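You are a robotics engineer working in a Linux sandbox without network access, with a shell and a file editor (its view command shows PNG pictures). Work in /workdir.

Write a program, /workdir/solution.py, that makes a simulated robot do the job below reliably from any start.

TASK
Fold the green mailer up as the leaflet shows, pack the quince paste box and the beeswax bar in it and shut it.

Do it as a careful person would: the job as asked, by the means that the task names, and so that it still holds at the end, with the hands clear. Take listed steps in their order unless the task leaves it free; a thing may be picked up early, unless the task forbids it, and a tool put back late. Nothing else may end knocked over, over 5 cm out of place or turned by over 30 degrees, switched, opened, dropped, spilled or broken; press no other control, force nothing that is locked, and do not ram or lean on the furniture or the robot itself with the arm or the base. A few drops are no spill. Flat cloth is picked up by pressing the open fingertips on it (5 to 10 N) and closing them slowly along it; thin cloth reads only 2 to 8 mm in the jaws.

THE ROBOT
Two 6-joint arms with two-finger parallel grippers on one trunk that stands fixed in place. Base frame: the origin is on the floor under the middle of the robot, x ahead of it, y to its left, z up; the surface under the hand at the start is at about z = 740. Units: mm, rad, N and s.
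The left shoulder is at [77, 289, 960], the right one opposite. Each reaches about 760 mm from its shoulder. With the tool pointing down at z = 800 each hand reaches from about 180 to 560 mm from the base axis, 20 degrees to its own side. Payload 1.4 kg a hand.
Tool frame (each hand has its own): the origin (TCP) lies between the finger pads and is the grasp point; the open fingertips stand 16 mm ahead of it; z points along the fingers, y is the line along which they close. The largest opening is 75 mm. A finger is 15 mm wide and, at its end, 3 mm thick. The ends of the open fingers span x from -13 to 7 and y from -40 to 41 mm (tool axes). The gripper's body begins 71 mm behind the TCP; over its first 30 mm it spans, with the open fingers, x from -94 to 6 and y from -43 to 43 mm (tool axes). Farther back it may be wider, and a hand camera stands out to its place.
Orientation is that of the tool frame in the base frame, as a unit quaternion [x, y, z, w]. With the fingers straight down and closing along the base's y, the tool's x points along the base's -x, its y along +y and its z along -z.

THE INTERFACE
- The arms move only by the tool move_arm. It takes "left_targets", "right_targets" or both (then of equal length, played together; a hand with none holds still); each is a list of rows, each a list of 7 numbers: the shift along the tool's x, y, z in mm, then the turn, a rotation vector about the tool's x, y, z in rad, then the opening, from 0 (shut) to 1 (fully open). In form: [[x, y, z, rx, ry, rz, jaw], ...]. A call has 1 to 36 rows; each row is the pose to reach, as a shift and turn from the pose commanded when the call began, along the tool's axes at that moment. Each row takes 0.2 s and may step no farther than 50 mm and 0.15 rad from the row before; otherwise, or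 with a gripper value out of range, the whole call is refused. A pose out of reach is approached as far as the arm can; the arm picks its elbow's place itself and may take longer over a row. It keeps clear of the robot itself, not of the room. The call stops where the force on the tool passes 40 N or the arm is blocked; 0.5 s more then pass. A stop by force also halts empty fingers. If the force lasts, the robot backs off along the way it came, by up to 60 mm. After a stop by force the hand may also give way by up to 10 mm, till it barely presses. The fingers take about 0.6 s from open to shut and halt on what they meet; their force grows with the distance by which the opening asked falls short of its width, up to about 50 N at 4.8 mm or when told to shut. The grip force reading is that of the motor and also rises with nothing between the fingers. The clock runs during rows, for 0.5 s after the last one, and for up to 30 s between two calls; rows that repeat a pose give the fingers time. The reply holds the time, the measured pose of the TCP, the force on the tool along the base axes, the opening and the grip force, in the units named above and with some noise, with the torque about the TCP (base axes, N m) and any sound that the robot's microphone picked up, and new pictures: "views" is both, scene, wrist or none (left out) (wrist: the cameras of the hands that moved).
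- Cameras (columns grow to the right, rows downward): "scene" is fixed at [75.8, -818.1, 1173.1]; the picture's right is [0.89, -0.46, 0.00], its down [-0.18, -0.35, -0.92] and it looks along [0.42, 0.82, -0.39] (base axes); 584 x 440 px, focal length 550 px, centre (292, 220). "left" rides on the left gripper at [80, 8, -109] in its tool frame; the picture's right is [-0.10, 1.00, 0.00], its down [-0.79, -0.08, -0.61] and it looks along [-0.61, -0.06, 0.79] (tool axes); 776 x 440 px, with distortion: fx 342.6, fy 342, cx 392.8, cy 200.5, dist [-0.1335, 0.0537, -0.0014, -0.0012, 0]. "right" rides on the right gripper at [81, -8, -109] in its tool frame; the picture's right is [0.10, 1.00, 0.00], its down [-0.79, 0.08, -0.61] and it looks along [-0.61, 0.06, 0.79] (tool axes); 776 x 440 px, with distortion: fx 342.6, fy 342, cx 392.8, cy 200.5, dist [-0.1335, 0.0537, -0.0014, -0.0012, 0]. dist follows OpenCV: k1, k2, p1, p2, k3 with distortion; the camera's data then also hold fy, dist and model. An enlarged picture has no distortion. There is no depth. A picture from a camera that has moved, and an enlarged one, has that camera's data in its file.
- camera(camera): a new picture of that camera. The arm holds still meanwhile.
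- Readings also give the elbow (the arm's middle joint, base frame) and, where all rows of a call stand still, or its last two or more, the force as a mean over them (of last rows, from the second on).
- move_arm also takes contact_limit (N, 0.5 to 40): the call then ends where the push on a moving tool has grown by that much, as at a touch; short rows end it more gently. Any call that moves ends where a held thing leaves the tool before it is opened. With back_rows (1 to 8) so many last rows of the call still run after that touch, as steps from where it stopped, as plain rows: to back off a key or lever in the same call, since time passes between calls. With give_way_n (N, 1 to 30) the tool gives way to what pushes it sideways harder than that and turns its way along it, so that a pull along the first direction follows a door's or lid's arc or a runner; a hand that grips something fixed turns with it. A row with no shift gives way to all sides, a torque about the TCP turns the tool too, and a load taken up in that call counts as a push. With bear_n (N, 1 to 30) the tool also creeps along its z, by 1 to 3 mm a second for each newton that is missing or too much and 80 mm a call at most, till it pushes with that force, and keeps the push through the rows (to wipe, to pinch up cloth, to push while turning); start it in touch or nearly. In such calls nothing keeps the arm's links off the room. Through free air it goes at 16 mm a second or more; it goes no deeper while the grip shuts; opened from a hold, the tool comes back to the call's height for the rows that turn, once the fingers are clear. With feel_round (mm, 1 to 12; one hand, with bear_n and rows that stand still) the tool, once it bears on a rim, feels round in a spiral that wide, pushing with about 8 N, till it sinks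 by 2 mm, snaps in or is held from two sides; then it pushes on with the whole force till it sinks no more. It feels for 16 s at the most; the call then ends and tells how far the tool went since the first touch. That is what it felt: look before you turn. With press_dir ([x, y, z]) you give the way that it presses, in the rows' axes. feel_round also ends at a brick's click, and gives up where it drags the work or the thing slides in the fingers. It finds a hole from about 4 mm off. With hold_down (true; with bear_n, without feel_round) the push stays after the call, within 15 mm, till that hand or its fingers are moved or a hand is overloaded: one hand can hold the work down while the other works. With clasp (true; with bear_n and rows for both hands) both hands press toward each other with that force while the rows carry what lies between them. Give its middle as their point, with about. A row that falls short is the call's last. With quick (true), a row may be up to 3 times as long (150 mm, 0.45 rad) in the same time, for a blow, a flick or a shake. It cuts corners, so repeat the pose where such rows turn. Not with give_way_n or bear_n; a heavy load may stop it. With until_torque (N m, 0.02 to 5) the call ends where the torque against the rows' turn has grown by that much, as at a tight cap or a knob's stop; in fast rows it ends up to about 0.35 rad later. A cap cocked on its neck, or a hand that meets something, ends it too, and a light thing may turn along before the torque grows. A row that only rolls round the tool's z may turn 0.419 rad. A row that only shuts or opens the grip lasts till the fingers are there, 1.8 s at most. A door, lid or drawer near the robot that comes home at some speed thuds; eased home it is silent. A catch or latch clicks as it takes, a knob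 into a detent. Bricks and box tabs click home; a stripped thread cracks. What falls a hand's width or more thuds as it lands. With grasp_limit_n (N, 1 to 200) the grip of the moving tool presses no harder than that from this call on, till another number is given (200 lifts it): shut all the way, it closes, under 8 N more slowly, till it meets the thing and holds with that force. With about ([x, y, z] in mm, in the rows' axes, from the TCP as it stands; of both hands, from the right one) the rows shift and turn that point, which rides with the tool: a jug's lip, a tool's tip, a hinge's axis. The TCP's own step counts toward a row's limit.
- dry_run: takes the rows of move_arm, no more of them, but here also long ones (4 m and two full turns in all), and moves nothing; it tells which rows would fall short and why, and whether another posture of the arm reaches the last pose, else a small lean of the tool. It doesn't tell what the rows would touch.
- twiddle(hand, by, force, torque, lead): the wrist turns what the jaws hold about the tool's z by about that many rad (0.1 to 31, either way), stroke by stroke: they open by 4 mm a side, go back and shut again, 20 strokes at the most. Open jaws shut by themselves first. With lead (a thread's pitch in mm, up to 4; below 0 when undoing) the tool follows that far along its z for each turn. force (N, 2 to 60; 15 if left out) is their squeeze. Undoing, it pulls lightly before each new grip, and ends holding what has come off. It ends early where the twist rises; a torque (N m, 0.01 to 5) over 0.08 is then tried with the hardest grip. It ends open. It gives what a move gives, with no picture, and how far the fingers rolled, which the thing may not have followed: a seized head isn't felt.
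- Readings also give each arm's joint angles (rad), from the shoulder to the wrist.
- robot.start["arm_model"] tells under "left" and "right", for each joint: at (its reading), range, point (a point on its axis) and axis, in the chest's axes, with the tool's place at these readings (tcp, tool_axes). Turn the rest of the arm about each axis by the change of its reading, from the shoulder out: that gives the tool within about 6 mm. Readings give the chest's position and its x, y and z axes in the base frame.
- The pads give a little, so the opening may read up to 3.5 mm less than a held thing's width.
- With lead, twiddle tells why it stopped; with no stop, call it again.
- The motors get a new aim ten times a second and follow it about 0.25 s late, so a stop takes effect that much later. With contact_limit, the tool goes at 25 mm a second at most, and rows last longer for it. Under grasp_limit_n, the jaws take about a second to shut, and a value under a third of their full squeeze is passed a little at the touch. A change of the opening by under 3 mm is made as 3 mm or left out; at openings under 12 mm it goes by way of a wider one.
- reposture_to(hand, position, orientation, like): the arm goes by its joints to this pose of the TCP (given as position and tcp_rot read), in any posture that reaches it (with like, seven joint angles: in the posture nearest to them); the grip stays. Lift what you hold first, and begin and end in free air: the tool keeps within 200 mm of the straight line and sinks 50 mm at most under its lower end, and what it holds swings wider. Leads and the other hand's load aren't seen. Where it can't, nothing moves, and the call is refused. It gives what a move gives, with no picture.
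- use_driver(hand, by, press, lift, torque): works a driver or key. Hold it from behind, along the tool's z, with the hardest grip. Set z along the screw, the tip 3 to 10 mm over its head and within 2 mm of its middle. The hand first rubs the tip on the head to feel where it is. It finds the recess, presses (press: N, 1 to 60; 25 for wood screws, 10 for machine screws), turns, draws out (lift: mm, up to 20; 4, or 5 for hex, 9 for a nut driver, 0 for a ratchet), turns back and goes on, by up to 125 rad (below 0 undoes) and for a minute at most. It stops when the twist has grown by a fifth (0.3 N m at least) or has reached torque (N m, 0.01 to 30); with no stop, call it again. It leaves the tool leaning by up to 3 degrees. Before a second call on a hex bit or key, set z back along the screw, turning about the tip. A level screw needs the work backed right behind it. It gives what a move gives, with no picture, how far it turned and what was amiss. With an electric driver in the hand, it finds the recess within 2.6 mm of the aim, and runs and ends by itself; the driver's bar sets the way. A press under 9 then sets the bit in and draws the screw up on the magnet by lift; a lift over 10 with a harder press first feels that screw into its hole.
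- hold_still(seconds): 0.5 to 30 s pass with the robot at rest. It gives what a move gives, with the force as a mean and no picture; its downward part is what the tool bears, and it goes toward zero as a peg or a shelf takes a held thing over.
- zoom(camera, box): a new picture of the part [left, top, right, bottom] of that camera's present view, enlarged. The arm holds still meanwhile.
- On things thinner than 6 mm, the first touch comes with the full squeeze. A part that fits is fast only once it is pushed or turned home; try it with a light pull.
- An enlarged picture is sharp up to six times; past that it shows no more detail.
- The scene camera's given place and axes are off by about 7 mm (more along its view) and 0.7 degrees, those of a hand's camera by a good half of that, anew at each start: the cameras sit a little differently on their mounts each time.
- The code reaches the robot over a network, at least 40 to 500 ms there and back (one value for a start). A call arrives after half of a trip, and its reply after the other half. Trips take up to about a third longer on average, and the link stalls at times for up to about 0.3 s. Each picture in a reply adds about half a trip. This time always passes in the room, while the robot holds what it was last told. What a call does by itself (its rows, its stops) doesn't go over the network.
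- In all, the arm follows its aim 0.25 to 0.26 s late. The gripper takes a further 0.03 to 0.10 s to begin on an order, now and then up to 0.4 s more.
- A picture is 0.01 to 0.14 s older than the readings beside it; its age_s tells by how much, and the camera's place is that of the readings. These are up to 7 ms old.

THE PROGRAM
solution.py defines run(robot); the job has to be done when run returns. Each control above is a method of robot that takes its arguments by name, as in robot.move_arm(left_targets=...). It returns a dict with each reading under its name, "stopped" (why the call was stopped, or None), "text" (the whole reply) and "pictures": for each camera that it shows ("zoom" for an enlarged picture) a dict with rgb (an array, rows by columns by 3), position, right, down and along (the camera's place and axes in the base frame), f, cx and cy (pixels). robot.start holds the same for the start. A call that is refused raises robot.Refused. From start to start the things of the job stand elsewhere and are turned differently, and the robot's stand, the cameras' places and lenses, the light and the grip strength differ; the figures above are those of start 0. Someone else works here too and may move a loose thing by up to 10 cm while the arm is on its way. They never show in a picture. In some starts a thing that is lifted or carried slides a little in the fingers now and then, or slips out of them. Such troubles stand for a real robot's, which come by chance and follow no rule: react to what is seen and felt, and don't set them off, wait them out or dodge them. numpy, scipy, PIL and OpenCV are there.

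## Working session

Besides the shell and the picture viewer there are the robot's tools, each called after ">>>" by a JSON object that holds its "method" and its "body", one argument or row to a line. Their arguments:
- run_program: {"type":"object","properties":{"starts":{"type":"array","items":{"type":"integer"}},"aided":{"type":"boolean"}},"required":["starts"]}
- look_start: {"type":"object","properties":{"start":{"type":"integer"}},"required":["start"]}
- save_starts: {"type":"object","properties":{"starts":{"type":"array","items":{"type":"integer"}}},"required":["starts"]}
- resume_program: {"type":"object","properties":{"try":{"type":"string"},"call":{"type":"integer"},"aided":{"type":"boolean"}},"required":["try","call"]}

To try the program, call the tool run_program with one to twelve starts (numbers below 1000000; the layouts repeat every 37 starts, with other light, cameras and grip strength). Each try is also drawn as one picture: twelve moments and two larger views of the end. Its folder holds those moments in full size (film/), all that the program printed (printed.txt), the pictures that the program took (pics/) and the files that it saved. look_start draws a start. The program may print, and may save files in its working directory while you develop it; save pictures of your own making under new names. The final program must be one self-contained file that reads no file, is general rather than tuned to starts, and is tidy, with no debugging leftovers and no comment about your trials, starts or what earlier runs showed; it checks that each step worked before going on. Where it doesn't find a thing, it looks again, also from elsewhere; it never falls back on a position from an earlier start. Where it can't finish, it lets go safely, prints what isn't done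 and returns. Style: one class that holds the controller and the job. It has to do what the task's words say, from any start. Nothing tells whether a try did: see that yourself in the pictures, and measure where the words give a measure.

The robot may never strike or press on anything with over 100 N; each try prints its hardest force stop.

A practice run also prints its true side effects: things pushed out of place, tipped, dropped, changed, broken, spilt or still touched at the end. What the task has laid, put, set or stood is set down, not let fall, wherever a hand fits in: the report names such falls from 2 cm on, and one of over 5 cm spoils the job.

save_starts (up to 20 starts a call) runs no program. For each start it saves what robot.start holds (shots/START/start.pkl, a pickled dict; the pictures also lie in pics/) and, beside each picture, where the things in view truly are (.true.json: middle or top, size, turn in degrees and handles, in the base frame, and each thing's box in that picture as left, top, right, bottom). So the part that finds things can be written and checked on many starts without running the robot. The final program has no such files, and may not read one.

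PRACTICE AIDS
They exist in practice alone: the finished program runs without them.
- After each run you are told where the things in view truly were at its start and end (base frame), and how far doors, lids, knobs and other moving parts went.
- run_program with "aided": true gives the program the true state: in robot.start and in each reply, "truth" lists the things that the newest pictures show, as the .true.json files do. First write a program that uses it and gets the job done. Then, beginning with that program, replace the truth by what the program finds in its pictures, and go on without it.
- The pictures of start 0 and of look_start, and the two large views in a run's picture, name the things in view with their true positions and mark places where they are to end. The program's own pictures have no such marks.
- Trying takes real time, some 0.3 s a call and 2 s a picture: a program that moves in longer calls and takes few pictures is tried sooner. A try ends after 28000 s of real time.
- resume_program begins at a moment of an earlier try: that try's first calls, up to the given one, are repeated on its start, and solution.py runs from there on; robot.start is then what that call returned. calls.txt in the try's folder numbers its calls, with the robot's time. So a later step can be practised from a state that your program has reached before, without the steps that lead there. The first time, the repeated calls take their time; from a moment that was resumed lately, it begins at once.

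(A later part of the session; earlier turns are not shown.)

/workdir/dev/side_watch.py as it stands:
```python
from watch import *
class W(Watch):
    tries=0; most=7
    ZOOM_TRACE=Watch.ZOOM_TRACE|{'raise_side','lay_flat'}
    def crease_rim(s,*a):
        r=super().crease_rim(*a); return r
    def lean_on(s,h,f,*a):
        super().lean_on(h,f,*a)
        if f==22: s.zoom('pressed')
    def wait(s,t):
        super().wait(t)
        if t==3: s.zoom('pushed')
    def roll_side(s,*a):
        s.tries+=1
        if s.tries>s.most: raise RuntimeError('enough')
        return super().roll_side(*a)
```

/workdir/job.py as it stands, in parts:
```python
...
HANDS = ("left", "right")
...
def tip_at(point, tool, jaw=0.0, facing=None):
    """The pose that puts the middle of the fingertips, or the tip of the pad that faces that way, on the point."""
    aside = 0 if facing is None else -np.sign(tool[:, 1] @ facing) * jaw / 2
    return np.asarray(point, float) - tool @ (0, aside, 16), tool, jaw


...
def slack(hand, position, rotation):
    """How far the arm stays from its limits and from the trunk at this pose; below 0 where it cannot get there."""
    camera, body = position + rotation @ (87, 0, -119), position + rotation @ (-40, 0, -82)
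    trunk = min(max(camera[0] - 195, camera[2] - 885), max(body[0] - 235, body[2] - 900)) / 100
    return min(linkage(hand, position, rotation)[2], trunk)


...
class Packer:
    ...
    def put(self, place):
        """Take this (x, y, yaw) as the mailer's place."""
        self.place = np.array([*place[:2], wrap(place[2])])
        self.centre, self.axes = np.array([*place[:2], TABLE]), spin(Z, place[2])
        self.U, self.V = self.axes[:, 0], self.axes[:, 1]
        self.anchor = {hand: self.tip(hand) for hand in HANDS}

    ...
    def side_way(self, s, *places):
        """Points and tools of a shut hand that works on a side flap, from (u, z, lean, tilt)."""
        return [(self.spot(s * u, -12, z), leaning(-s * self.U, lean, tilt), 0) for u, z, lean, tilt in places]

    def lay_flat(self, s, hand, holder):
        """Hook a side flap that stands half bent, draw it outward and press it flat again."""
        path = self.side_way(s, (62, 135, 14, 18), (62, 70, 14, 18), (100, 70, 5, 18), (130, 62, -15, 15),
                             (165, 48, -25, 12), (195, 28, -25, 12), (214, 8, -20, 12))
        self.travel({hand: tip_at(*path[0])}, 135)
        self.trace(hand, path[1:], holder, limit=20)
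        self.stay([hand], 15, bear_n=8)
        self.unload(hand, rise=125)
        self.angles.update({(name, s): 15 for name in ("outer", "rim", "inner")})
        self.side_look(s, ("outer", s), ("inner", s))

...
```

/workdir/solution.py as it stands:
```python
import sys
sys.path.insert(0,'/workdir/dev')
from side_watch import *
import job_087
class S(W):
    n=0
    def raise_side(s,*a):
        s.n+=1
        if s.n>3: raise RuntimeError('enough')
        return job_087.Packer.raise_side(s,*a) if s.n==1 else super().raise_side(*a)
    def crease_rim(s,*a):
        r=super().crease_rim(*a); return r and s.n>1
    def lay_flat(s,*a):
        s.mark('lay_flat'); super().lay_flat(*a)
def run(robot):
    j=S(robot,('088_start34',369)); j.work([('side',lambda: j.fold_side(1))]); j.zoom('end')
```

>>> {"method": "resume_program", "body": {
  "try": "088_start34",
  "call": 369,
  "aided": true
}}

```text
start 34: the program ran to its end; ended at 840 s after 143 calls; force stops 0; side effects: none; picture: runs/091_start34/film.png
truly, at the start (base frame, mm): green mailer middle [511.0, -18.0, 741.0], turned 87.0 degrees; quince paste box middle [531.0, 368.0, 749.0], turned -18.0 degrees; green mailer inside top [507.0, -18.0, 743.0], turned 87.0 degrees; beeswax bar middle [452.0, -374.0, 749.0], turned -135.0 degrees; green mailer left inner wall middle [500.0, -220.0, 741.0], turned to 0.0 degrees (shut 90.0, open 0.0); green mailer left lid wing middle [323.0, -120.0, 741.0], turned to 0.0 degrees (shut 90.0, open 0.0); green mailer right inner wall middle [522.0, 183.0, 741.0], turned to 0.0 degrees (shut 90.0, open 0.0); green mailer left back ear middle [414.0, -135.0, 741.0], turned to 0.0 degrees (shut 90.0, open 0.0)
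truly, at the end (base frame, mm): green mailer middle [442.0, 17.0, 741.0], turned -87.0 degrees; quince paste box middle [487.0, 460.0, 749.0], turned 0.0 degrees; green mailer inside top [446.0, 17.0, 743.0], turned -87.0 degrees; beeswax bar middle [491.0, -456.0, 749.0], turned -179.0 degrees; green mailer left wall top middle [437.0, 112.0, 806.0], turned to 92.7 degrees (shut 90.0, open 0.0); green mailer left lid wing middle [501.0, 131.0, 864.0], turned to 0.8 degrees (shut 90.0, open 0.0); green mailer left front ear middle [404.0, 110.0, 773.0], turned to 89.5 degrees (shut 90.0, open 0.0); green mailer left outer wall middle [437.0, 115.0, 774.0], turned to 89.6 degrees (shut 90.0, open 0.0); green mailer left inner wall middle [437.0, 108.0, 774.0], turned to 86.6 degrees (shut 90.0, open 0.0); green mailer left back ear middle [470.0, 113.0, 773.0], turned to 89.5 degrees (shut 90.0, open 0.0); green mailer right wall top middle [447.0, -78.0, 806.0], turned to 93.0 degrees (shut 90.0, open 0.0); green mailer right outer wall middle [447.0, -82.0, 774.0], turned to 89.6 degrees (shut 90.0, open 0.0); green mailer right lid wing middle [514.0, -91.0, 864.0], turned to -1.5 degrees (shut 90.0, open 0.0); green mailer right inner wall middle [447.0, -75.0, 774.0], turned to 86.4 degrees (shut 90.0, open 0.0); green mailer right back ear middle [480.0, -77.0, 773.0], turned to 89.5 degrees (shut 90.0, open 0.0); green mailer front wall middle [383.0, 13.0, 774.0], turned to 89.3 degrees (shut 90.0, open 0.0)
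truly, parts that move: green mailer left inner wall turns from 90 (shut) to 0 (open) degrees: 0 at the start, 0 to 86.6 on the way, 86.6 at the end; green mailer left lid wing turns from 90 (shut) to 0 (open) degrees: 0 at the start, 0 to 1 on the way, 0.8 at the end; green mailer right inner wall turns from 90 (shut) to 0 (open) degrees: 0 at the start, -0.1 to 112.2 on the way, 86.4 at the end; green mailer left back ear turns from 90 (shut) to 0 (open) degrees: 0 at the start, 0 to 89.5 on the way, 89.5 at the end; green mailer left wall top turns from 90 (shut) to 0 (open) degrees: 92.9 at the start, 92.7 to 92.9 on the way, 92.7 at the end; green mailer right wall top turns from 90 (shut) to 0 (open) degrees: -0.1 at the start, -10.3 to 99.3 on the way, 93 at the end; green mailer right front ear turns from 90 (shut) to 0 (open) degrees: 87.2 at the start, 87.1 to 90.2 on the way, 89.5 at the end; green mailer left outer wall turns from 90 (shut) to 0 (open) degrees: 89.6 at the start, 89.6 to 89.6 on the way, 89.6 at the end
```

```bash
cd /workdir; d=$(ls -d runs/09* | tail -1); echo $d; cut -c1-200 $d/log.txt | tail -130
```

```text
runs/091_start34
==== fold_side 1 call 370 t 613.1 07:56:34
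==== steady 1 26 call 370 t 613.1 07:56:34
  look01 r+l [0.82] [437, 13, -88] err [0, 0, 0] front=88(88) back=89(88) lid=-4(-3) | Lr=93 Rfe=87 Lo=90 Li=86 Lbe=90 Rbe=86 front=88 lid=-3 back=88 Lfe=90
  lean l [-53, -15, 0] lag [2, 2, -6] F [-6, -7, 25] open 0.0
  pry r [199, -15, 6] lag [-35, 1, 0] F [12, 1, 7] open 60.5
  look02 r [0.85] [441, 12, -87] err [1, -2, 0] front=88(89) back=88(88) lid=-2(-3) Ro=1(0) Ri=22(7) | Ri=7 Rr=12
  scoop r [213, -14, 0] lag [-3, 0, 0] F [6, 4, 2] open 0.0
    at [186, -13, 63] err [1, 0, 1] lag [-2, 0, 1] F [3, 4, -2] holder [-54, -16, 0] [-5, -5, 26]
    at [158, -14, 87] err [0, -1, 0] lag [-2, 1, 1] F [2, 3, 0] holder [-54, -16, 0] [-4, -5, 27]
    at [124, -14, 104] err [-2, -1, 2] lag [-1, 1, 0] F [2, 3, -1] holder [-54, -16, 0] [-5, -5, 26]
    at [103, -10, 102] err [0, 2, 2] lag [-1, 0, -2] F [1, 0, 3] holder [-54, -16, 0] [-5, -4, 27]
    at [88, -11, 96] err [-2, 1, 3] lag [1, -1, -5] F [1, -2, 3] holder [-54, -16, 0] [-4, -6, 26]
    at [84, -12, 87] err [-1, -1, 3] lag [2, 0, -9] F [1, 0, 6] holder [-54, -16, 0] [-5, -5, 26]
    at [84, -12, 81] err [-2, 0, 5] lag [4, 0, -15] F [0, -2, 9] holder [-54, -16, 0] [-5, -5, 27]
  #399 traced off [0, -2, 0] tilt 0 Ri=18 Rr=34 Rfe=90 Ro=90 Rbe=90
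  raise_side r [84, -12, 81] lag [4, 0, -2] F [1, -1, 8] open 0.0
==== crease_rim 1 right left call 400 t 662.5 07:57:36
  lean r [81, -13, 67] lag [7, 1, -7] F [0, 0, 20] open 0.0
  #404 pressed off [0, -2, 0] tilt 0 Ri=9 Rr=91
    at [44, -8, 79] err [-1, 0, 0] lag [1, -1, -3] F [-1, 0, 2]
    at [46, -8, 54] err [0, 0, 0] lag [1, -1, -3] F [-1, 0, 2]
    at [53, -8, 39] err [-1, 0, 0] lag [2, -1, -3] F [-4, -3, 3]
    at [62, -8, 30] err [-1, 0, -1] lag [3, -1, -3] F [-5, -3, 3]
  #412 pushed off [1, -3, 0] tilt 0 Ri=44 Rr=99
  crease_rim l [-56, -13, 3] lag [2, -1, -1] F [0, 0, 2] open 0.0
  lean l [-56, -13, 1] lag [2, 0, -4] F [-5, -6, 19] open 0.0
  leave_ridge r [82, -13, 68] lag [5, 1, -2] F [-1, 1, 8] open 0.0
  look03 r [0.79] [441, 14, -87] err [0, 0, 0] front=87(89) back=96(88) lid=-14(-3) Ro=55(52) Ri=26(23) | Ri=23 Rr=58 Rfe=88 Ro=52
  look04 l+r [0.87] [442, 13, -88] err [2, 0, 0] front=87(89) back=90(88) lid=-5(-3) Ro=50(52) Ri=28(23) | Rbe=88
==== steady 1 26 call 426 t 700.6 07:58:28
  look05 r+l [0.78] [440, 13, -88] err [0, -1, 0] front=88(89) back=90(88) lid=-5(-3) | 
  lean l [-52, -15, 0] lag [0, 2, -6] F [-5, -7, 27] open 0.0
==== lay_flat call 435 t 716.4 07:58:52
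    at [62, -11, 71] err [0, 1, 1] lag [0, -1, -1] F [-1, 0, 2] holder [-51, -15, 0] [-5, -5, 25]
    at [99, -12, 68] err [-2, 0, -2] lag [2, -1, 1] F [-1, 1, -1] holder [-51, -15, 0] [-5, -6, 24]
    at [132, -12, 63] err [1, -1, 1] lag [1, -1, 0] F [3, -5, 0] holder [-51, -15, 0] [-4, -5, 26]
    at [161, -12, 47] err [-4, 0, -1] lag [5, -1, 1] F [2, -3, 1] holder [-51, -15, 0] [-4, -6, 25]
    at [196, -12, 27] err [0, 0, -1] lag [5, -1, 2] F [-4, 4, -1] holder [-51, -15, 0] [-4, -5, 24]
    at [220, -12, 9] err [5, 0, 1] lag [1, -1, 1] F [-1, -2, -1] holder [-51, -15, 0] [-4, -5, 25]
  #443 traced off [0, -1, 0] tilt 0 Ri=9 Rr=-4 Ro=0
  !! 444 731.3 ['the right forearm leant on something, up to 9 N']
  lay_flat r [219, -8, 3] lag [1, -4, -2] F [0, -2, 10] open 0.0
  !! 445 733.0 ['the right forearm leant on something, up to 9 N']
  look06 r [0.78] [442, 12, -87] err [1, -1, 0] front=87(89) back=95(88) lid=-14(-5) Ro=10(12) Ri=11(17) | Ri=17 Rr=6 Ro=12 lid=-5
==== raise_side 1 right left call 447 t 735.6 07:59:43
  scoop r [213, -13, 0] lag [-3, -1, -1] F [8, 4, 4] open 0.0
    at [187, -12, 65] err [0, 0, 2] lag [-1, 0, 2] F [1, 4, -1] holder [-51, -16, 0] [-5, -5, 26]
    at [156, -12, 92] err [0, 0, -1] lag [-1, 0, 3] F [2, 3, -1] holder [-51, -16, 0] [-5, -4, 26]
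    at [199, -11, 65] err [-2, 1, 3] lag [0, 0, 0] F [-2, -5, 2] holder [-51, -16, 0] [-5, -5, 26]
    at [172, -11, 35] err [1, 0, 1] lag [0, -1, 0] F [1, 1, 2] holder [-51, -16, 0] [-4, -5, 26]
    at [150, -12, 38] err [5, -1, 5] lag [-4, 0, -5] F [11, -4, 9] holder [-52, -15, 0] [-5, -4, 27]
    at [114, -12, 65] err [-10, -1, 14] lag [5, 1, -20] F [4, 5, 6] holder [-52, -15, 0] [-5, -5, 27]
    at [106, -9, 40] err [6, 2, -18] lag [-1, -1, -1] F [3, 2, 1] holder [-52, -15, 0] [-5, -5, 28]
  #460 traced off [-1, -2, 0] tilt 0 Ri=22 Rr=33 Ro=78
  raise_side r [75, -11, 74] lag [1, -1, -2] F [1, -2, 5] open 0.0
  #463 raise_side off [0, -1, 0] tilt 0 Ri=29 Rr=66 Ro=85
==== crease_rim 1 right left call 463 t 762.3 08:00:38
  lean r [69, -12, 67] lag [7, 0, -7] F [1, -1, 20] open 0.0
  #467 pressed off [0, -1, 0] tilt 0 Ri=23 Rr=91 Rfe=90 Ro=90 Rbe=90
    at [43, -8, 78] err [-2, 0, -1] lag [1, -1, -3] F [-2, -3, 1]
    at [46, -9, 56] err [0, -1, 1] lag [1, -1, -4] F [-1, 1, 2]
    at [53, -8, 38] err [-1, 0, -1] lag [2, 0, -3] F [-1, -1, 2]
    at [62, -9, 28] err [-1, -1, -2] lag [3, 0, -1] F [-4, -4, 2]
  #475 pushed off [1, -1, 0] tilt 0 Ri=44 Rr=99
  crease_rim l [-56, -11, 3] lag [2, -3, -1] F [1, 0, 4] open 0.0
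  lean l [-56, -12, 1] lag [2, -1, -4] F [-4, -5, 19] open 0.0
  leave_ridge r [71, -11, 68] lag [4, -1, -2] F [0, 2, 8] open 0.0
  look07 r [0.8] [443, 12, -87] err [0, -2, 0] front=87(89) back=97(88) lid=-17(-5) Ro=52(52) Ri=25(24) | Ri=24 Rr=58 Rfe=88 Ro=52
==== roll_side 1 right left call 484 t 793.7 08:01:44
    at [132, -12, 78] err [-1, -2, 0] lag [0, 2, 1] F [0, 3, -2] holder [-56, -12, 1] [-3, -4, 19]
    at [106, -11, 84] err [0, -1, -1] lag [-1, 4, 3] F [2, 0, -2] holder [-56, -12, 1] [-4, -4, 18]
    at [76, -9, 85] err [0, 1, 2] lag [-1, 3, 0] F [1, -2, 0] holder [-56, -12, 1] [-3, -4, 19]
    at [59, -9, 77] err [0, 1, 1] lag [-1, 2, 0] F [2, -2, 2] holder [-56, -12, 1] [-3, -3, 20]
    at [54, -9, 67] err [0, 1, 1] lag [-1, 2, -1] F [2, -1, 3] holder [-56, -12, 1] [-4, -4, 18]
    at [56, -8, 46] err [-3, 1, -1] lag [1, 1, -1] F [-1, 2, -2] holder [-56, -12, 1] [-4, -4, 19]
    at [63, -8, 32] err [-4, 2, 2] lag [5, -1, -3] F [-2, 3, 1] holder [-56, -11, 1] [-3, -3, 19]
    at [74, -8, 22] err [-3, 2, 0] lag [9, -3, -3] F [0, -3, 3] holder [-56, -11, 1] [-3, -3, 18]
  #494 traced off [0, -2, 0] tilt 0 Ri=63 Rr=98 Rfe=90 Ro=89
  roll_side r [91, -8, 23] lag [6, -2, -1] F [6, -1, 7] open 9.8
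  !! 498 814.8 ['heard: click, click']
  roll_side r [83, -8, 70] lag [2, -2, -2] F [2, -2, 6] open 0.0
  roll_side r [82, -8, 68] lag [3, -2, -4] F [6, -3, 12] open 0.0
  roll_side r [80, -9, 66] lag [5, -1, -7] F [10, -3, 17] open 0.0
  leave_ridge r [81, -8, 67] lag [4, -2, -2] F [3, 1, 8] open 0.0
  look08 l+r [0.89] [446, 13, -87] err [3, 0, 0] front=87(89) back=90(89) lid=-6(-5) Ro=90(90) | Ri=86 Rr=93 Rw=-2
The mailer is folded, packed and shut.
  #512 end off [3, 0, 0] tilt 0 
```

```bash
cd /workdir; python3 - <<'E'
s=open('job.py').read()
old="""        path = self.side_way(s, (62, 135, 14, 18), (62, 70, 14, 18), (100, 70, 5, 18), (130, 62, -15, 15),
                             (165, 48, -25, 12), (195, 28, -25, 12), (214, 8, -20, 12))"""
new="""        path = self.side_way(s, (62, 135, 14, 20), (62, 70, 14, 20), (100, 70, 5, 22), (130, 62, -15, 25),
                             (165, 48, -22, 25), (195, 28, -18, 25), (214, 8, -10, 22))"""
assert old in s
s=s.replace(old,new)
open('job.py','w').write(s)
E
cat dev/t_fake.py | head -40; python3 dev/t_fake.py 2>&1 | tail -8
cat > /tmp/rc.py <<'E'
import sys; sys.path.insert(0,'/workdir')
from job import *
class P(Packer):
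    def __init__(s): s.flaws={h:np.zeros(11) for h in HANDS}; s.jaw={h:0 for h in HANDS}
    def tip(s,*a,**k): return np.zeros(3)
p=P()
for x in (400,420,450):
  for s in (-1,1):
    p.put((x,0,-90)); h=HANDS[s>0]
    path=p.side_way(s,(62, 135, 14, 20), (62, 70, 14, 20), (100, 70, 5, 22), (130, 62, -15, 25),(165, 48, -22, 25), (195, 28, -18, 25), (214, 8, -10, 22),(96, 66, 66, 18), (92, 79, 68, 18), (83, 86, 68, 18), (76, 82, 72, 18))
    print(x,s,[round(slack(h,*tip_at(*q)[:2]),2) for q in path])
E
python3 /tmp/rc.py
```

```text
import sys,pickle,numpy as np
sys.path.insert(0,'/workdir')
import job
from job import *
st=pickle.load(open('/workdir/shots/2/start.pkl','rb'))
class Fake:
    class Refused(Exception): pass
    def __init__(s):
        s.start=dict(st); s.s=dict(st,stopped=None,text=''); s.n=0; s.rows=0; s.pics=0; s.grip=None; s.worst=[]
    def move_arm(s,**k):
        s.n+=1; s.s=dict(s.s,text='click')
        L=[len(k[h+'_targets']) for h in HANDS if h+'_targets' in k]; assert len(set(L))==1 and L[0]<=36,L; s.rows+=L[0]
        for h in HANDS:
            r=k.get(h+'_targets')
            if not r: continue
            r=np.array(r); assert np.isfinite(r).all()
            d=np.diff(np.vstack([np.zeros(7),r]),axis=0); R=Rotation.from_rotvec(np.vstack([np.zeros(3),r[:,3:6]]))
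            assert np.linalg.norm(d[:,:3],axis=1).max()<50 and (R[:-1].inv()*R[1:]).magnitude().max()<0.15,(np.linalg.norm(d[:,:3],axis=1).max(),(R[:-1].inv()*R[1:]).magnitude().max())
            R0=Rotation.from_quat(s.s[h+'_tcp_rot']); p0=np.array(s.s[h+'_position'])
            m=min(slack(h,p0+R0.apply(x[:3]),(R0*Rotation.from_rotvec(x[3:6])).as_matrix()) for x in r)
            if m<-0.03:
                f=sys._getframe(); names=[]
                while f: names.append(f.f_code.co_name); f=f.f_back
                print('   slack',h,round(m,2),[n for n in names if n not in('move_arm','play','<genexpr>','move','<module>','work','run')])
            s.s[h+'_position']=(p0+R0.apply(r[-1,:3])).tolist(); s.s[h+'_tcp_rot']=(R0*Rotation.from_rotvec(r[-1,3:6])).as_quat().tolist()
            s.s[h+'_opening']=max(r[-1,6]*75,5)
        return s.s
    def hold_still(s,seconds): s.rows+=seconds*5; return s.s
    def camera(s,camera): s.pics+=1; return dict(s.s,pictures=st['pictures'])
class T(Packer):
    def calibrate(s):
        s.put(s.P0); return [],True
    def recognise(s,views,*d):
        if getattr(s,'dragged',0): s.put(s.home); s.dragged=0
        if 'tuck' in d and 'wing' in str(s.angles): s.angles.setdefault('tuck',0)
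        for k in d: s.angles.setdefault(k,0)
        if getattr(s,'bent',0) and s.angles['tuck']==0: s.angles['tuck']=50
        if d==('lid','tuck') and s.angles['lid']==10: s.angles['lid']=20
        return True
    def bend_tuck(s): super().bend_tuck(); s.bent=1
fold the back wall 87 calls 161 s 15 pics
turn the mailer 102 calls 188 s 19 pics
fold the ears 180 calls 314 s 25 pics
fold the side walls 304 calls 530 s 38 pics
pack the goods 340 calls 588 s 54 pics
crease the tuck flap 367 calls 632 s 59 pics
fold the wings 419 calls 717 s 69 pics
shut the lid 446 calls 781 s 72 pics
400 -1 [np.float64(0.84), np.float64(0.65), np.float64(0.62), np.float64(0.57), np.float64(0.57), np.float64(0.57), np.float64(0.62), np.float64(0.55), np.float64(0.53), np.float64(0.55), np.float64(0.52)]
400 1 [np.float64(0.84), np.float64(0.65), np.float64(0.62), np.float64(0.57), np.float64(0.57), np.float64(0.57), np.float64(0.62), np.float64(0.55), np.float64(0.53), np.float64(0.55), np.float64(0.52)]
420 -1 [np.float64(0.85), np.float64(0.85), np.float64(0.82), np.float64(0.77), np.float64(0.77), np.float64(0.77), np.float64(0.82), np.float64(0.55), np.float64(0.53), np.float64(0.55), np.float64(0.51)]
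420 1 [np.float64(0.85), np.float64(0.85), np.float64(0.82), np.float64(0.77), np.float64(0.77), np.float64(0.77), np.float64(0.82), np.float64(0.55), np.float64(0.53), np.float64(0.55), np.float64(0.51)]
450 -1 [np.float64(0.93), np.float64(1.15), np.float64(1.11), np.float64(0.99), np.float64(1.0), np.float64(1.07), np.float64(1.12), np.float64(0.54), np.float64(0.52), np.float64(0.54), np.float64(0.5)]
450 1 [np.float64(0.93), np.float64(1.15), np.float64(1.11), np.float64(0.99), np.float64(1.0), np.float64(1.07), np.float64(1.12), np.float64(0.54), np.float64(0.52), np.float64(0.54), np.float64(0.5)]
```

```bash
cd /workdir; cp job.py solution.py; cp job.py dev/job_092.py; ls runs | sed 's/.*start//' | sort -n | uniq | tr '\n' ' '; ls shots | sort -n | tr '\n' ' '
```

```text
0 1 2 3 4 5 6 7 8 9 10 11 12 13 14 15 16 17 18 19 20 21 22 23 24 25 26 27 28 29 30 31 32 33 34 35 36 37 38 41 42 43 45 47 48 50 53 67 74 75 78 104 111 113 115 120 125 130 134 138 0 1 2 3 4 5 6 7 8 9 10 11 12 13 14 15 16 17 18 19 30 32 34 37 38 39 40 41 42 43 44 45 46 47 48 49 50 51 52 53 54 55 56 74 75 76 77 78 79 80 81 82 83 84 85 86 87 88 89 90 91 92 93 
```

>>> {"method": "run_program", "body": {
  "starts": [69,71,57,58,59,60,61,62,63,64,65,66]
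}}

```text
start 69: the program ran to its end; ended at 978 s after 520 calls; force stops 1, the hardest at 40 N; side effects: none; picture: runs/092_start69/film.png
truly, at the start (base frame, mm): green mailer middle [368.0, 160.0, 741.0], turned 132.0 degrees; quince paste box middle [429.0, 478.0, 749.0], turned 153.0 degrees; green mailer inside top [365.0, 157.0, 743.0], turned 132.0 degrees; beeswax bar middle [469.0, -291.0, 749.0], turned 172.0 degrees; green mailer right front ear middle [353.0, 310.0, 741.0], turned to -0.0 degrees (shut 90.0, open 0.0); green mailer right outer wall middle [280.0, 256.0, 741.0], turned to -0.0 degrees (shut 90.0, open 0.0); green mailer right wall top middle [255.0, 283.0, 741.0], turned to 0.0 degrees (shut 90.0, open 0.0); green mailer front wall middle [435.0, 221.0, 741.0], turned to 0.0 degrees (shut 90.0, open 0.0); green mailer right inner wall middle [232.0, 309.0, 741.0], turned to 0.0 degrees (shut 90.0, open 0.0); green mailer right back ear middle [220.0, 188.0, 741.0], turned to 0.0 degrees (shut 90.0, open 0.0); green mailer back wall middle [300.0, 98.0, 741.0], turned to -0.0 degrees (shut 90.0, open 0.0); green mailer left front ear middle [516.0, 131.0, 741.0], turned to -0.0 degrees (shut 90.0, open 0.0); green mailer right lid wing middle [159.0, 119.0, 741.0], turned to 0.0 degrees (shut 90.0, open 0.0); green mailer left outer wall middle [456.0, 63.0, 741.0], turned to -0.0 degrees (shut 90.0, open 0.0); green mailer lid middle [234.0, 37.0, 741.0], turned to -0.0 degrees (shut 90.0, open 0.0); green mailer left back ear middle [383.0, 9.0, 741.0], turned to 0.0 degrees (shut 90.0, open 0.0)
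truly, at the end (base frame, mm): green mailer middle [516.0, 164.0, 741.0], turned -107.0 degrees; quince paste box middle [432.0, 462.0, 749.0], turned 180.0 degrees; green mailer inside top [520.0, 163.0, 743.0], turned -107.0 degrees; beeswax bar middle [440.0, -450.0, 749.0], turned -180.0 degrees; green mailer left front ear middle [512.0, 265.0, 773.0], turned to 89.5 degrees (shut 90.0, open 0.0); green mailer front wall middle [460.0, 181.0, 774.0], turned to 89.1 degrees (shut 90.0, open 0.0); green mailer left wall top middle [544.0, 255.0, 806.0], turned to 92.7 degrees (shut 90.0, open 0.0); green mailer left outer wall middle [545.0, 258.0, 774.0], turned to 89.6 degrees (shut 90.0, open 0.0); green mailer left inner wall middle [543.0, 252.0, 774.0], turned to 86.7 degrees (shut 90.0, open 0.0); green mailer left back ear middle [576.0, 245.0, 773.0], turned to 89.5 degrees (shut 90.0, open 0.0); green mailer left lid wing middle [609.0, 252.0, 864.0], turned to 0.7 degrees (shut 90.0, open 0.0); green mailer right front ear middle [457.0, 82.0, 773.0], turned to 87.6 degrees (shut 90.0, open 0.0); green mailer lid middle [577.0, 146.0, 864.0], turned to -1.4 degrees (shut 90.0, open 0.0); green mailer tuck flap middle [580.0, 145.0, 950.0], turned to -0.3 degrees (shut 90.0, open 0.0); green mailer back wall middle [574.0, 147.0, 774.0], turned to 88.8 degrees (shut 90.0, open 0.0); green mailer right outer wall middle [481.0, 46.0, 762.0], turned to 39.4 degrees (shut 90.0, open 0.0)
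truly, parts that move: green mailer right front ear turns from 90 (shut) to 0 (open) degrees: -0 at the start, -35.7 to 153.1 on the way, 87.6 at the end; green mailer right outer wall turns from 90 (shut) to 0 (open) degrees: -0 at the start, -0 to 91 on the way, 39.4 at the end; green mailer right wall top turns from 90 (shut) to 0 (open) degrees: 0 at the start, -1.1 to 10.2 on the way, 0.3 at the end; green mailer front wall turns from 90 (shut) to 0 (open) degrees: 0 at the start, 0 to 150.1 on the way, 89.1 at the end; green mailer right inner wall turns from 90 (shut) to 0 (open) degrees: 0 at the start, -0.1 to 34.5 on the way, 16 at the end; green mailer right back ear turns from 90 (shut) to 0 (open) degrees: 0 at the start, -44.5 to 158.9 on the way, 90.3 at the end; green mailer back wall turns from 90 (shut) to 0 (open) degrees: -0 at the start, -0 to 152.1 on the way, 88.8 at the end; green mailer left front ear turns from 90 (shut) to 0 (open) degrees: -0 at the start, -35.7 to 152.9 on the way, 89.5 at the end
Stopped, as the mailer cannot be turned to face the robot. Not done: fold the side walls, pack the goods, crease the tuck flap, fold the wings, shut the lid.

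start 71: the program ran to its end; ended at 1193 s after 710 calls; force stops 1, the hardest at 40 N; side effects: none; picture: runs/092_start71/film.png
truly, at the start (base frame, mm): green mailer middle [511.0, -18.0, 741.0], turned 87.0 degrees; quince paste box middle [531.0, 368.0, 749.0], turned -18.0 degrees; green mailer inside top [507.0, -18.0, 743.0], turned 87.0 degrees; beeswax bar middle [452.0, -374.0, 749.0], turned -135.0 degrees; green mailer left lid wing middle [323.0, -120.0, 741.0], turned to 0.0 degrees (shut 90.0, open 0.0); green mailer left back ear middle [414.0, -135.0, 741.0], turned to 0.0 degrees (shut 90.0, open 0.0); green mailer lid middle [330.0, -9.0, 741.0], turned to -0.0 degrees (shut 90.0, open 0.0); green mailer tuck flap middle [244.0, -4.0, 741.0], turned to -0.0 degrees (shut 90.0, open 0.0); green mailer back wall middle [419.0, -13.0, 741.0], turned to -0.0 degrees (shut 90.0, open 0.0); green mailer left outer wall middle [504.0, -149.0, 741.0], turned to -0.0 degrees (shut 90.0, open 0.0); green mailer left wall top middle [502.0, -185.0, 741.0], turned to 0.0 degrees (shut 90.0, open 0.0); green mailer left inner wall middle [500.0, -220.0, 741.0], turned to 0.0 degrees (shut 90.0, open 0.0); green mailer right lid wing middle [335.0, 102.0, 741.0], turned to 0.0 degrees (shut 90.0, open 0.0); green mailer right back ear middle [427.0, 108.0, 741.0], turned to -0.0 degrees (shut 90.0, open 0.0); green mailer left front ear middle [595.0, -144.0, 741.0], turned to -0.0 degrees (shut 90.0, open 0.0); green mailer front wall middle [602.0, -23.0, 741.0], turned to 0.0 degrees (shut 90.0, open 0.0)
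truly, at the end (base frame, mm): green mailer middle [417.0, 3.0, 741.0], turned -91.0 degrees; green mailer left wall top middle [418.0, 98.0, 806.0], turned to 94.1 degrees (shut 90.0, open 0.0); green mailer right wall top middle [416.0, -92.0, 806.0], turned to 93.9 degrees (shut 90.0, open 0.0); green mailer left outer wall middle [418.0, 102.0, 774.0], turned to 89.6 degrees (shut 90.0, open 0.0); green mailer right outer wall middle [416.0, -95.0, 774.0], turned to 89.6 degrees (shut 90.0, open 0.0); green mailer left inner wall middle [418.0, 95.0, 774.0], turned to 85.2 degrees (shut 90.0, open 0.0); green mailer right inner wall middle [416.0, -88.0, 774.0], turned to 85.5 degrees (shut 90.0, open 0.0); green mailer left lid wing middle [419.0, 88.0, 780.0], turned to 94.8 degrees (shut 90.0, open 0.0); green mailer right lid wing middle [417.0, -82.0, 780.0], turned to 94.9 degrees (shut 90.0, open 0.0); green mailer front wall middle [358.0, 4.0, 774.0], turned to 89.4 degrees (shut 90.0, open 0.0); green mailer lid middle [418.0, 3.0, 804.0], turned to 91.5 degrees (shut 90.0, open 0.0); green mailer tuck flap middle [361.0, 4.0, 773.0], turned to 88.1 degrees (shut 90.0, open 0.0); green mailer back wall middle [476.0, 3.0, 774.0], turned to 90.8 degrees (shut 90.0, open 0.0)
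truly, parts that move: green mailer left lid wing turns from 90 (shut) to 0 (open) degrees: 0 at the start, -1.7 to 172 on the way, 94.8 at the end; green mailer left back ear turns from 90 (shut) to 0 (open) degrees: 0 at the start, -27.9 to 153.9 on the way, 89.5 at the end; green mailer lid turns from 90 (shut) to 0 (open) degrees: -0 at the start, -28.9 to 91.5 on the way, 91.5 at the end; green mailer tuck flap turns from 90 (shut) to 0 (open) degrees: -0 at the start, -0 to 119 on the way, 88.1 at the end; green mailer back wall turns from 90 (shut) to 0 (open) degrees: -0 at the start, -0.1 to 148.1 on the way, 90.8 at the end; green mailer left outer wall turns from 90 (shut) to 0 (open) degrees: -0 at the start, -0.2 to 90.4 on the way, 89.6 at the end; green mailer left wall top turns from 90 (shut) to 0 (open) degrees: 0 at the start, -1.3 to 99.2 on the way, 94.1 at the end; green mailer left inner wall turns from 90 (shut) to 0 (open) degrees: 0 at the start, -0.5 to 111.6 on the way, 85.2 at the end
The mailer is folded, packed and shut.

start 57: the program ran to its end; ended at 927 s after 622 calls; force stops 1, the hardest at 40 N; side effects: none; picture: runs/092_start57/film.png
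truly, at the start (base frame, mm): green mailer middle [363.0, -44.0, 741.0], turned -127.0 degrees; quince paste box middle [252.0, 350.0, 749.0], turned -150.0 degrees; green mailer inside top [366.0, -47.0, 743.0], turned -127.0 degrees; beeswax bar middle [421.0, -364.0, 749.0], turned 51.0 degrees; green mailer left front ear middle [363.0, 107.0, 741.0], turned to -0.0 degrees (shut 90.0, open 0.0); green mailer front wall middle [290.0, 10.0, 741.0], turned to 0.0 degrees (shut 90.0, open 0.0); green mailer left outer wall middle [441.0, 61.0, 741.0], turned to -0.0 degrees (shut 90.0, open 0.0); green mailer left wall top middle [462.0, 90.0, 741.0], turned to 0.0 degrees (shut 90.0, open 0.0); green mailer left inner wall middle [483.0, 118.0, 741.0], turned to 0.0 degrees (shut 90.0, open 0.0); green mailer right outer wall middle [285.0, -149.0, 741.0], turned to -0.0 degrees (shut 90.0, open 0.0); green mailer right wall top middle [264.0, -178.0, 741.0], turned to 0.0 degrees (shut 90.0, open 0.0); green mailer right inner wall middle [243.0, -207.0, 741.0], turned to 0.0 degrees (shut 90.0, open 0.0); green mailer right back ear middle [363.0, -195.0, 741.0], turned to 0.0 degrees (shut 90.0, open 0.0); green mailer right front ear middle [218.0, -88.0, 741.0], turned to -0.0 degrees (shut 90.0, open 0.0); green mailer left back ear middle [508.0, -1.0, 741.0], turned to 0.0 degrees (shut 90.0, open 0.0); green mailer back wall middle [437.0, -99.0, 741.0], turned to -0.0 degrees (shut 90.0, open 0.0)
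truly, at the end (base frame, mm): green mailer middle [414.0, 1.0, 741.0], turned -87.0 degrees; green mailer right wall top middle [419.0, -94.0, 806.0], turned to 93.4 degrees (shut 90.0, open 0.0); green mailer right outer wall middle [419.0, -97.0, 774.0], turned to 89.6 degrees (shut 90.0, open 0.0); green mailer left wall top middle [410.0, 96.0, 806.0], turned to 93.1 degrees (shut 90.0, open 0.0); green mailer right inner wall middle [419.0, -90.0, 774.0], turned to 85.9 degrees (shut 90.0, open 0.0); green mailer right lid wing middle [419.0, -83.0, 780.0], turned to 95.3 degrees (shut 90.0, open 0.0); green mailer left outer wall middle [410.0, 100.0, 774.0], turned to 89.6 degrees (shut 90.0, open 0.0); green mailer left inner wall middle [410.0, 92.0, 774.0], turned to 86.3 degrees (shut 90.0, open 0.0); green mailer left lid wing middle [411.0, 86.0, 780.0], turned to 94.7 degrees (shut 90.0, open 0.0); green mailer front wall middle [355.0, -2.0, 774.0], turned to 89.4 degrees (shut 90.0, open 0.0); green mailer tuck flap middle [358.0, -1.0, 773.0], turned to 88.1 degrees (shut 90.0, open 0.0); green mailer lid middle [415.0, 1.0, 804.0], turned to 91.5 degrees (shut 90.0, open 0.0); green mailer back wall middle [473.0, 4.0, 774.0], turned to 90.8 degrees (shut 90.0, open 0.0)
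truly, parts that move: green mailer left front ear turns from 90 (shut) to 0 (open) degrees: -0 at the start, -33.8 to 154.7 on the way, 89.5 at the end; green mailer front wall turns from 90 (shut) to 0 (open) degrees: 0 at the start, 0 to 149.7 on the way, 89.4 at the end; green mailer left outer wall turns from 90 (shut) to 0 (open) degrees: -0 at the start, -0 to 90.5 on the way, 89.6 at the end; green mailer left wall top turns from 90 (shut) to 0 (open) degrees: 0 at the start, 0 to 95.8 on the way, 93.1 at the end; green mailer left inner wall turns from 90 (shut) to 0 (open) degrees: 0 at the start, 0 to 111.8 on the way, 86.3 at the end; green mailer right outer wall turns from 90 (shut) to 0 (open) degrees: -0 at the start, -0 to 90.5 on the way, 89.6 at the end; green mailer right wall top turns from 90 (shut) to 0 (open) degrees: 0 at the start, -0.1 to 99.2 on the way, 93.4 at the end; green mailer right inner wall turns from 90 (shut) to 0 (open) degrees: 0 at the start, -0.1 to 111.2 on the way, 85.9 at the end
The mailer is folded, packed and shut.

start 58: the program ran to its end; ended at 1025 s after 632 calls; force stops 1, the hardest at 40 N; side effects: none; picture: runs/092_start58/film.png
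truly, at the start (base frame, mm): green mailer middle [412.0, -116.0, 741.0], turned -88.0 degrees; quince paste box middle [483.0, 173.0, 749.0], turned -89.0 degrees; green mailer inside top [416.0, -116.0, 743.0], turned -88.0 degrees; beeswax bar middle [454.0, -452.0, 749.0], turned 52.0 degrees; green mailer right inner wall middle [419.0, -318.0, 741.0], turned to 0.0 degrees (shut 90.0, open 0.0); green mailer left inner wall middle [404.0, 86.0, 741.0], turned to 0.0 degrees (shut 90.0, open 0.0); green mailer right wall top middle [418.0, -283.0, 741.0], turned to 0.0 degrees (shut 90.0, open 0.0); green mailer right front ear middle [326.0, -240.0, 741.0], turned to -0.0 degrees (shut 90.0, open 0.0); green mailer right outer wall middle [416.0, -247.0, 741.0], turned to -0.0 degrees (shut 90.0, open 0.0); green mailer left wall top middle [406.0, 51.0, 741.0], turned to 0.0 degrees (shut 90.0, open 0.0)
truly, at the end (base frame, mm): green mailer middle [433.0, 6.0, 741.0], turned -90.0 degrees; green mailer left wall top middle [433.0, 101.0, 806.0], turned to 92.5 degrees (shut 90.0, open 0.0); green mailer left outer wall middle [433.0, 104.0, 774.0], turned to 89.6 degrees (shut 90.0, open 0.0); green mailer left inner wall middle [433.0, 97.0, 774.0], turned to 86.9 degrees (shut 90.0, open 0.0); green mailer left lid wing middle [434.0, 91.0, 780.0], turned to 95.1 degrees (shut 90.0, open 0.0); green mailer right wall top middle [433.0, -89.0, 806.0], turned to 93.6 degrees (shut 90.0, open 0.0); green mailer right outer wall middle [433.0, -93.0, 774.0], turned to 89.6 degrees (shut 90.0, open 0.0); green mailer right inner wall middle [433.0, -85.0, 774.0], turned to 85.7 degrees (shut 90.0, open 0.0); green mailer right lid wing middle [434.0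, -79.0, 780.0], turned to 96.0 degrees (shut 90.0, open 0.0); green mailer front wall middle [374.0, 6.0, 774.0], turned to 89.6 degrees (shut 90.0, open 0.0); green mailer tuck flap middle [377.0, 6.0, 773.0], turned to 88.1 degrees (shut 90.0, open 0.0); green mailer lid middle [433.0, 6.0, 804.0], turned to 91.5 degrees (shut 90.0, open 0.0); green mailer back wall middle [491.0, 6.0, 774.0], turned to 90.8 degrees (shut 90.0, open 0.0)
truly, parts that move: green mailer right inner wall turns from 90 (shut) to 0 (open) degrees: 0 at the start, -0.1 to 112.3 on the way, 85.7 at the end; green mailer left inner wall turns from 90 (shut) to 0 (open) degrees: 0 at the start, -0.1 to 112.9 on the way, 86.9 at the end; green mailer right wall top turns from 90 (shut) to 0 (open) degrees: 0 at the start, -0.1 to 99.4 on the way, 93.6 at the end; green mailer right front ear turns from 90 (shut) to 0 (open) degrees: -0 at the start, -27.8 to 157 on the way, 89.5 at the end; green mailer right outer wall turns from 90 (shut) to 0 (open) degrees: -0 at the start, -0 to 90.5 on the way, 89.6 at the end; green mailer left wall top turns from 90 (shut) to 0 (open) degrees: 0 at the start, -0.1 to 99.3 on the way, 92.5 at the end; green mailer front wall turns from 90 (shut) to 0 (open) degrees: 0 at the start, 0 to 148 on the way, 89.6 at the end; green mailer left front ear turns from 90 (shut) to 0 (open) degrees: -0 at the start, -27.8 to 158.2 on the way, 89.5 at the end
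The mailer is folded, packed and shut.

start 59: the program ran to its end; ended at 949 s after 624 calls; force stops 1, the hardest at 40 N; side effects: none; picture: runs/092_start59/film.png
truly, at the start (base frame, mm): green mailer middle [489.0, 16.0, 741.0], turned 52.0 degrees; quince paste box middle [423.0, 404.0, 749.0], turned -166.0 degrees; green mailer inside top [486.0, 18.0, 743.0], turned 52.0 degrees; beeswax bar middle [412.0, -259.0, 749.0], turned -28.0 degrees; green mailer left inner wall middle [364.0, -143.0, 741.0], turned to 0.0 degrees (shut 90.0, open 0.0); green mailer left wall top middle [386.0, -115.0, 741.0], turned to 0.0 degrees (shut 90.0, open 0.0); green mailer left back ear middle [343.0, -24.0, 741.0], turned to 0.0 degrees (shut 90.0, open 0.0); green mailer left outer wall middle [408.0, -87.0, 741.0], turned to -0.0 degrees (shut 90.0, open 0.0); green mailer left lid wing middle [278.0, 41.0, 741.0], turned to 0.0 degrees (shut 90.0, open 0.0); green mailer tuck flap middle [279.0, 182.0, 741.0], turned to -0.0 degrees (shut 90.0, open 0.0); green mailer lid middle [347.0, 128.0, 741.0], turned to -0.0 degrees (shut 90.0, open 0.0); green mailer left front ear middle [485.0, -135.0, 741.0], turned to -0.0 degrees (shut 90.0, open 0.0); green mailer back wall middle [417.0, 72.0, 741.0], turned to -0.0 degrees (shut 90.0, open 0.0); green mailer right lid wing middle [415.0, 216.0, 741.0], turned to 0.0 degrees (shut 90.0, open 0.0); green mailer front wall middle [561.0, -41.0, 741.0], turned to 0.0 degrees (shut 90.0, open 0.0); green mailer right back ear middle [494.0, 167.0, 741.0], turned to 0.0 degrees (shut 90.0, open 0.0)
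truly, at the end (base frame, mm): green mailer middle [409.0, -1.0, 741.0], turned -90.0 degrees; green mailer right wall top middle [408.0, -96.0, 806.0], turned to 93.4 degrees (shut 90.0, open 0.0); green mailer left wall top middle [409.0, 95.0, 806.0], turned to 92.8 degrees (shut 90.0, open 0.0); green mailer right outer wall middle [408.0, -99.0, 774.0], turned to 89.6 degrees (shut 90.0, open 0.0); green mailer left outer wall middle [409.0, 98.0, 774.0], turned to 89.6 degrees (shut 90.0, open 0.0); green mailer right inner wall middle [408.0, -92.0, 774.0], turned to 86.0 degrees (shut 90.0, open 0.0); green mailer left inner wall middle [409.0, 91.0, 774.0], turned to 86.6 degrees (shut 90.0, open 0.0); green mailer right lid wing middle [410.0, -85.0, 780.0], turned to 95.2 degrees (shut 90.0, open 0.0); green mailer left lid wing middle [410.0, 84.0, 780.0], turned to 94.9 degrees (shut 90.0, open 0.0); green mailer lid middle [409.0, -1.0, 804.0], turned to 91.5 degrees (shut 90.0, open 0.0); green mailer front wall middle [349.0, -1.0, 774.0], turned to 89.4 degrees (shut 90.0, open 0.0); green mailer tuck flap middle [352.0, -1.0, 773.0], turned to 88.1 degrees (shut 90.0, open 0.0); green mailer back wall middle [467.0, -1.0, 774.0], turned to 90.8 degrees (shut 90.0, open 0.0)
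truly, parts that move: green mailer left inner wall turns from 90 (shut) to 0 (open) degrees: 0 at the start, -0.1 to 112.6 on the way, 86.6 at the end; green mailer left wall top turns from 90 (shut) to 0 (open) degrees: 0 at the start, -0.9 to 98.4 on the way, 92.8 at the end; green mailer left back ear turns from 90 (shut) to 0 (open) degrees: 0 at the start, -28.8 to 155.5 on the way, 89.5 at the end; green mailer left outer wall turns from 90 (shut) to 0 (open) degrees: -0 at the start, -0 to 90.7 on the way, 89.6 at the end; green mailer left lid wing turns from 90 (shut) to 0 (open) degrees: 0 at the start, -1.5 to 172 on the way, 94.9 at the end; green mailer tuck flap turns from 90 (shut) to 0 (open) degrees: -0 at the start, -0 to 122.8 on the way, 88.1 at the end; green mailer lid turns from 90 (shut) to 0 (open) degrees: -0 at the start, -28.1 to 91.5 on the way, 91.5 at the end; green mailer left front ear turns from 90 (shut) to 0 (open) degrees: -0 at the start, -31.2 to 153.9 on the way, 89.5 at the end
The mailer is folded, packed and shut.

start 60: the program ran to its end; ended at 1199 s after 839 calls; force stops 0; side effects: none; picture: runs/092_start60/film.png
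truly, at the start (base frame, mm): green mailer middle [347.0, -90.0, 741.0], turned -98.0 degrees; quince paste box middle [537.0, 117.0, 749.0], turned 142.0 degrees; green mailer inside top [351.0, -91.0, 743.0], turned -98.0 degrees; beeswax bar middle [524.0, -438.0, 749.0], turned 153.0 degrees; green mailer right inner wall middle [317.0, -290.0, 741.0], turned to 0.0 degrees (shut 90.0, open 0.0); green mailer left inner wall middle [376.0, 110.0, 741.0], turned to 0.0 degrees (shut 90.0, open 0.0); green mailer right wall top middle [322.0, -255.0, 741.0], turned to 0.0 degrees (shut 90.0, open 0.0); green mailer left wall top middle [371.0, 75.0, 741.0], turned to 0.0 degrees (shut 90.0, open 0.0); green mailer right outer wall middle [327.0, -220.0, 741.0], turned to -0.0 degrees (shut 90.0, open 0.0); green mailer right front ear middle [240.0, -197.0, 741.0], turned to -0.0 degrees (shut 90.0, open 0.0); green mailer left front ear middle [275.0, 43.0, 741.0], turned to -0.0 degrees (shut 90.0, open 0.0); green mailer left outer wall middle [366.0, 39.0, 741.0], turned to -0.0 degrees (shut 90.0, open 0.0); green mailer right back ear middle [418.0, -223.0, 741.0], turned to 0.0 degrees (shut 90.0, open 0.0)
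truly, at the end (base frame, mm): green mailer middle [416.0, -2.0, 741.0], turned -90.0 degrees; green mailer right wall top middle [416.0, -97.0, 806.0], turned to 93.3 degrees (shut 90.0, open 0.0); green mailer left wall top middle [416.0, 93.0, 806.0], turned to 92.5 degrees (shut 90.0, open 0.0); green mailer right outer wall middle [416.0, -100.0, 774.0], turned to 89.6 degrees (shut 90.0, open 0.0); green mailer left outer wall middle [416.0, 97.0, 774.0], turned to 89.6 degrees (shut 90.0, open 0.0); green mailer right inner wall middle [416.0, -93.0, 774.0], turned to 86.1 degrees (shut 90.0, open 0.0); green mailer left inner wall middle [416.0, 89.0, 774.0], turned to 86.9 degrees (shut 90.0, open 0.0); green mailer right lid wing middle [417.0, -87.0, 780.0], turned to 94.4 degrees (shut 90.0, open 0.0); green mailer left lid wing middle [417.0, 83.0, 780.0], turned to 94.4 degrees (shut 90.0, open 0.0); green mailer lid middle [417.0, -2.0, 804.0], turned to 91.5 degrees (shut 90.0, open 0.0); green mailer front wall middle [357.0, -2.0, 774.0], turned to 89.4 degrees (shut 90.0, open 0.0); green mailer tuck flap middle [360.0, -2.0, 773.0], turned to 88.1 degrees (shut 90.0, open 0.0); green mailer back wall middle [475.0, -2.0, 774.0], turned to 90.8 degrees (shut 90.0, open 0.0)
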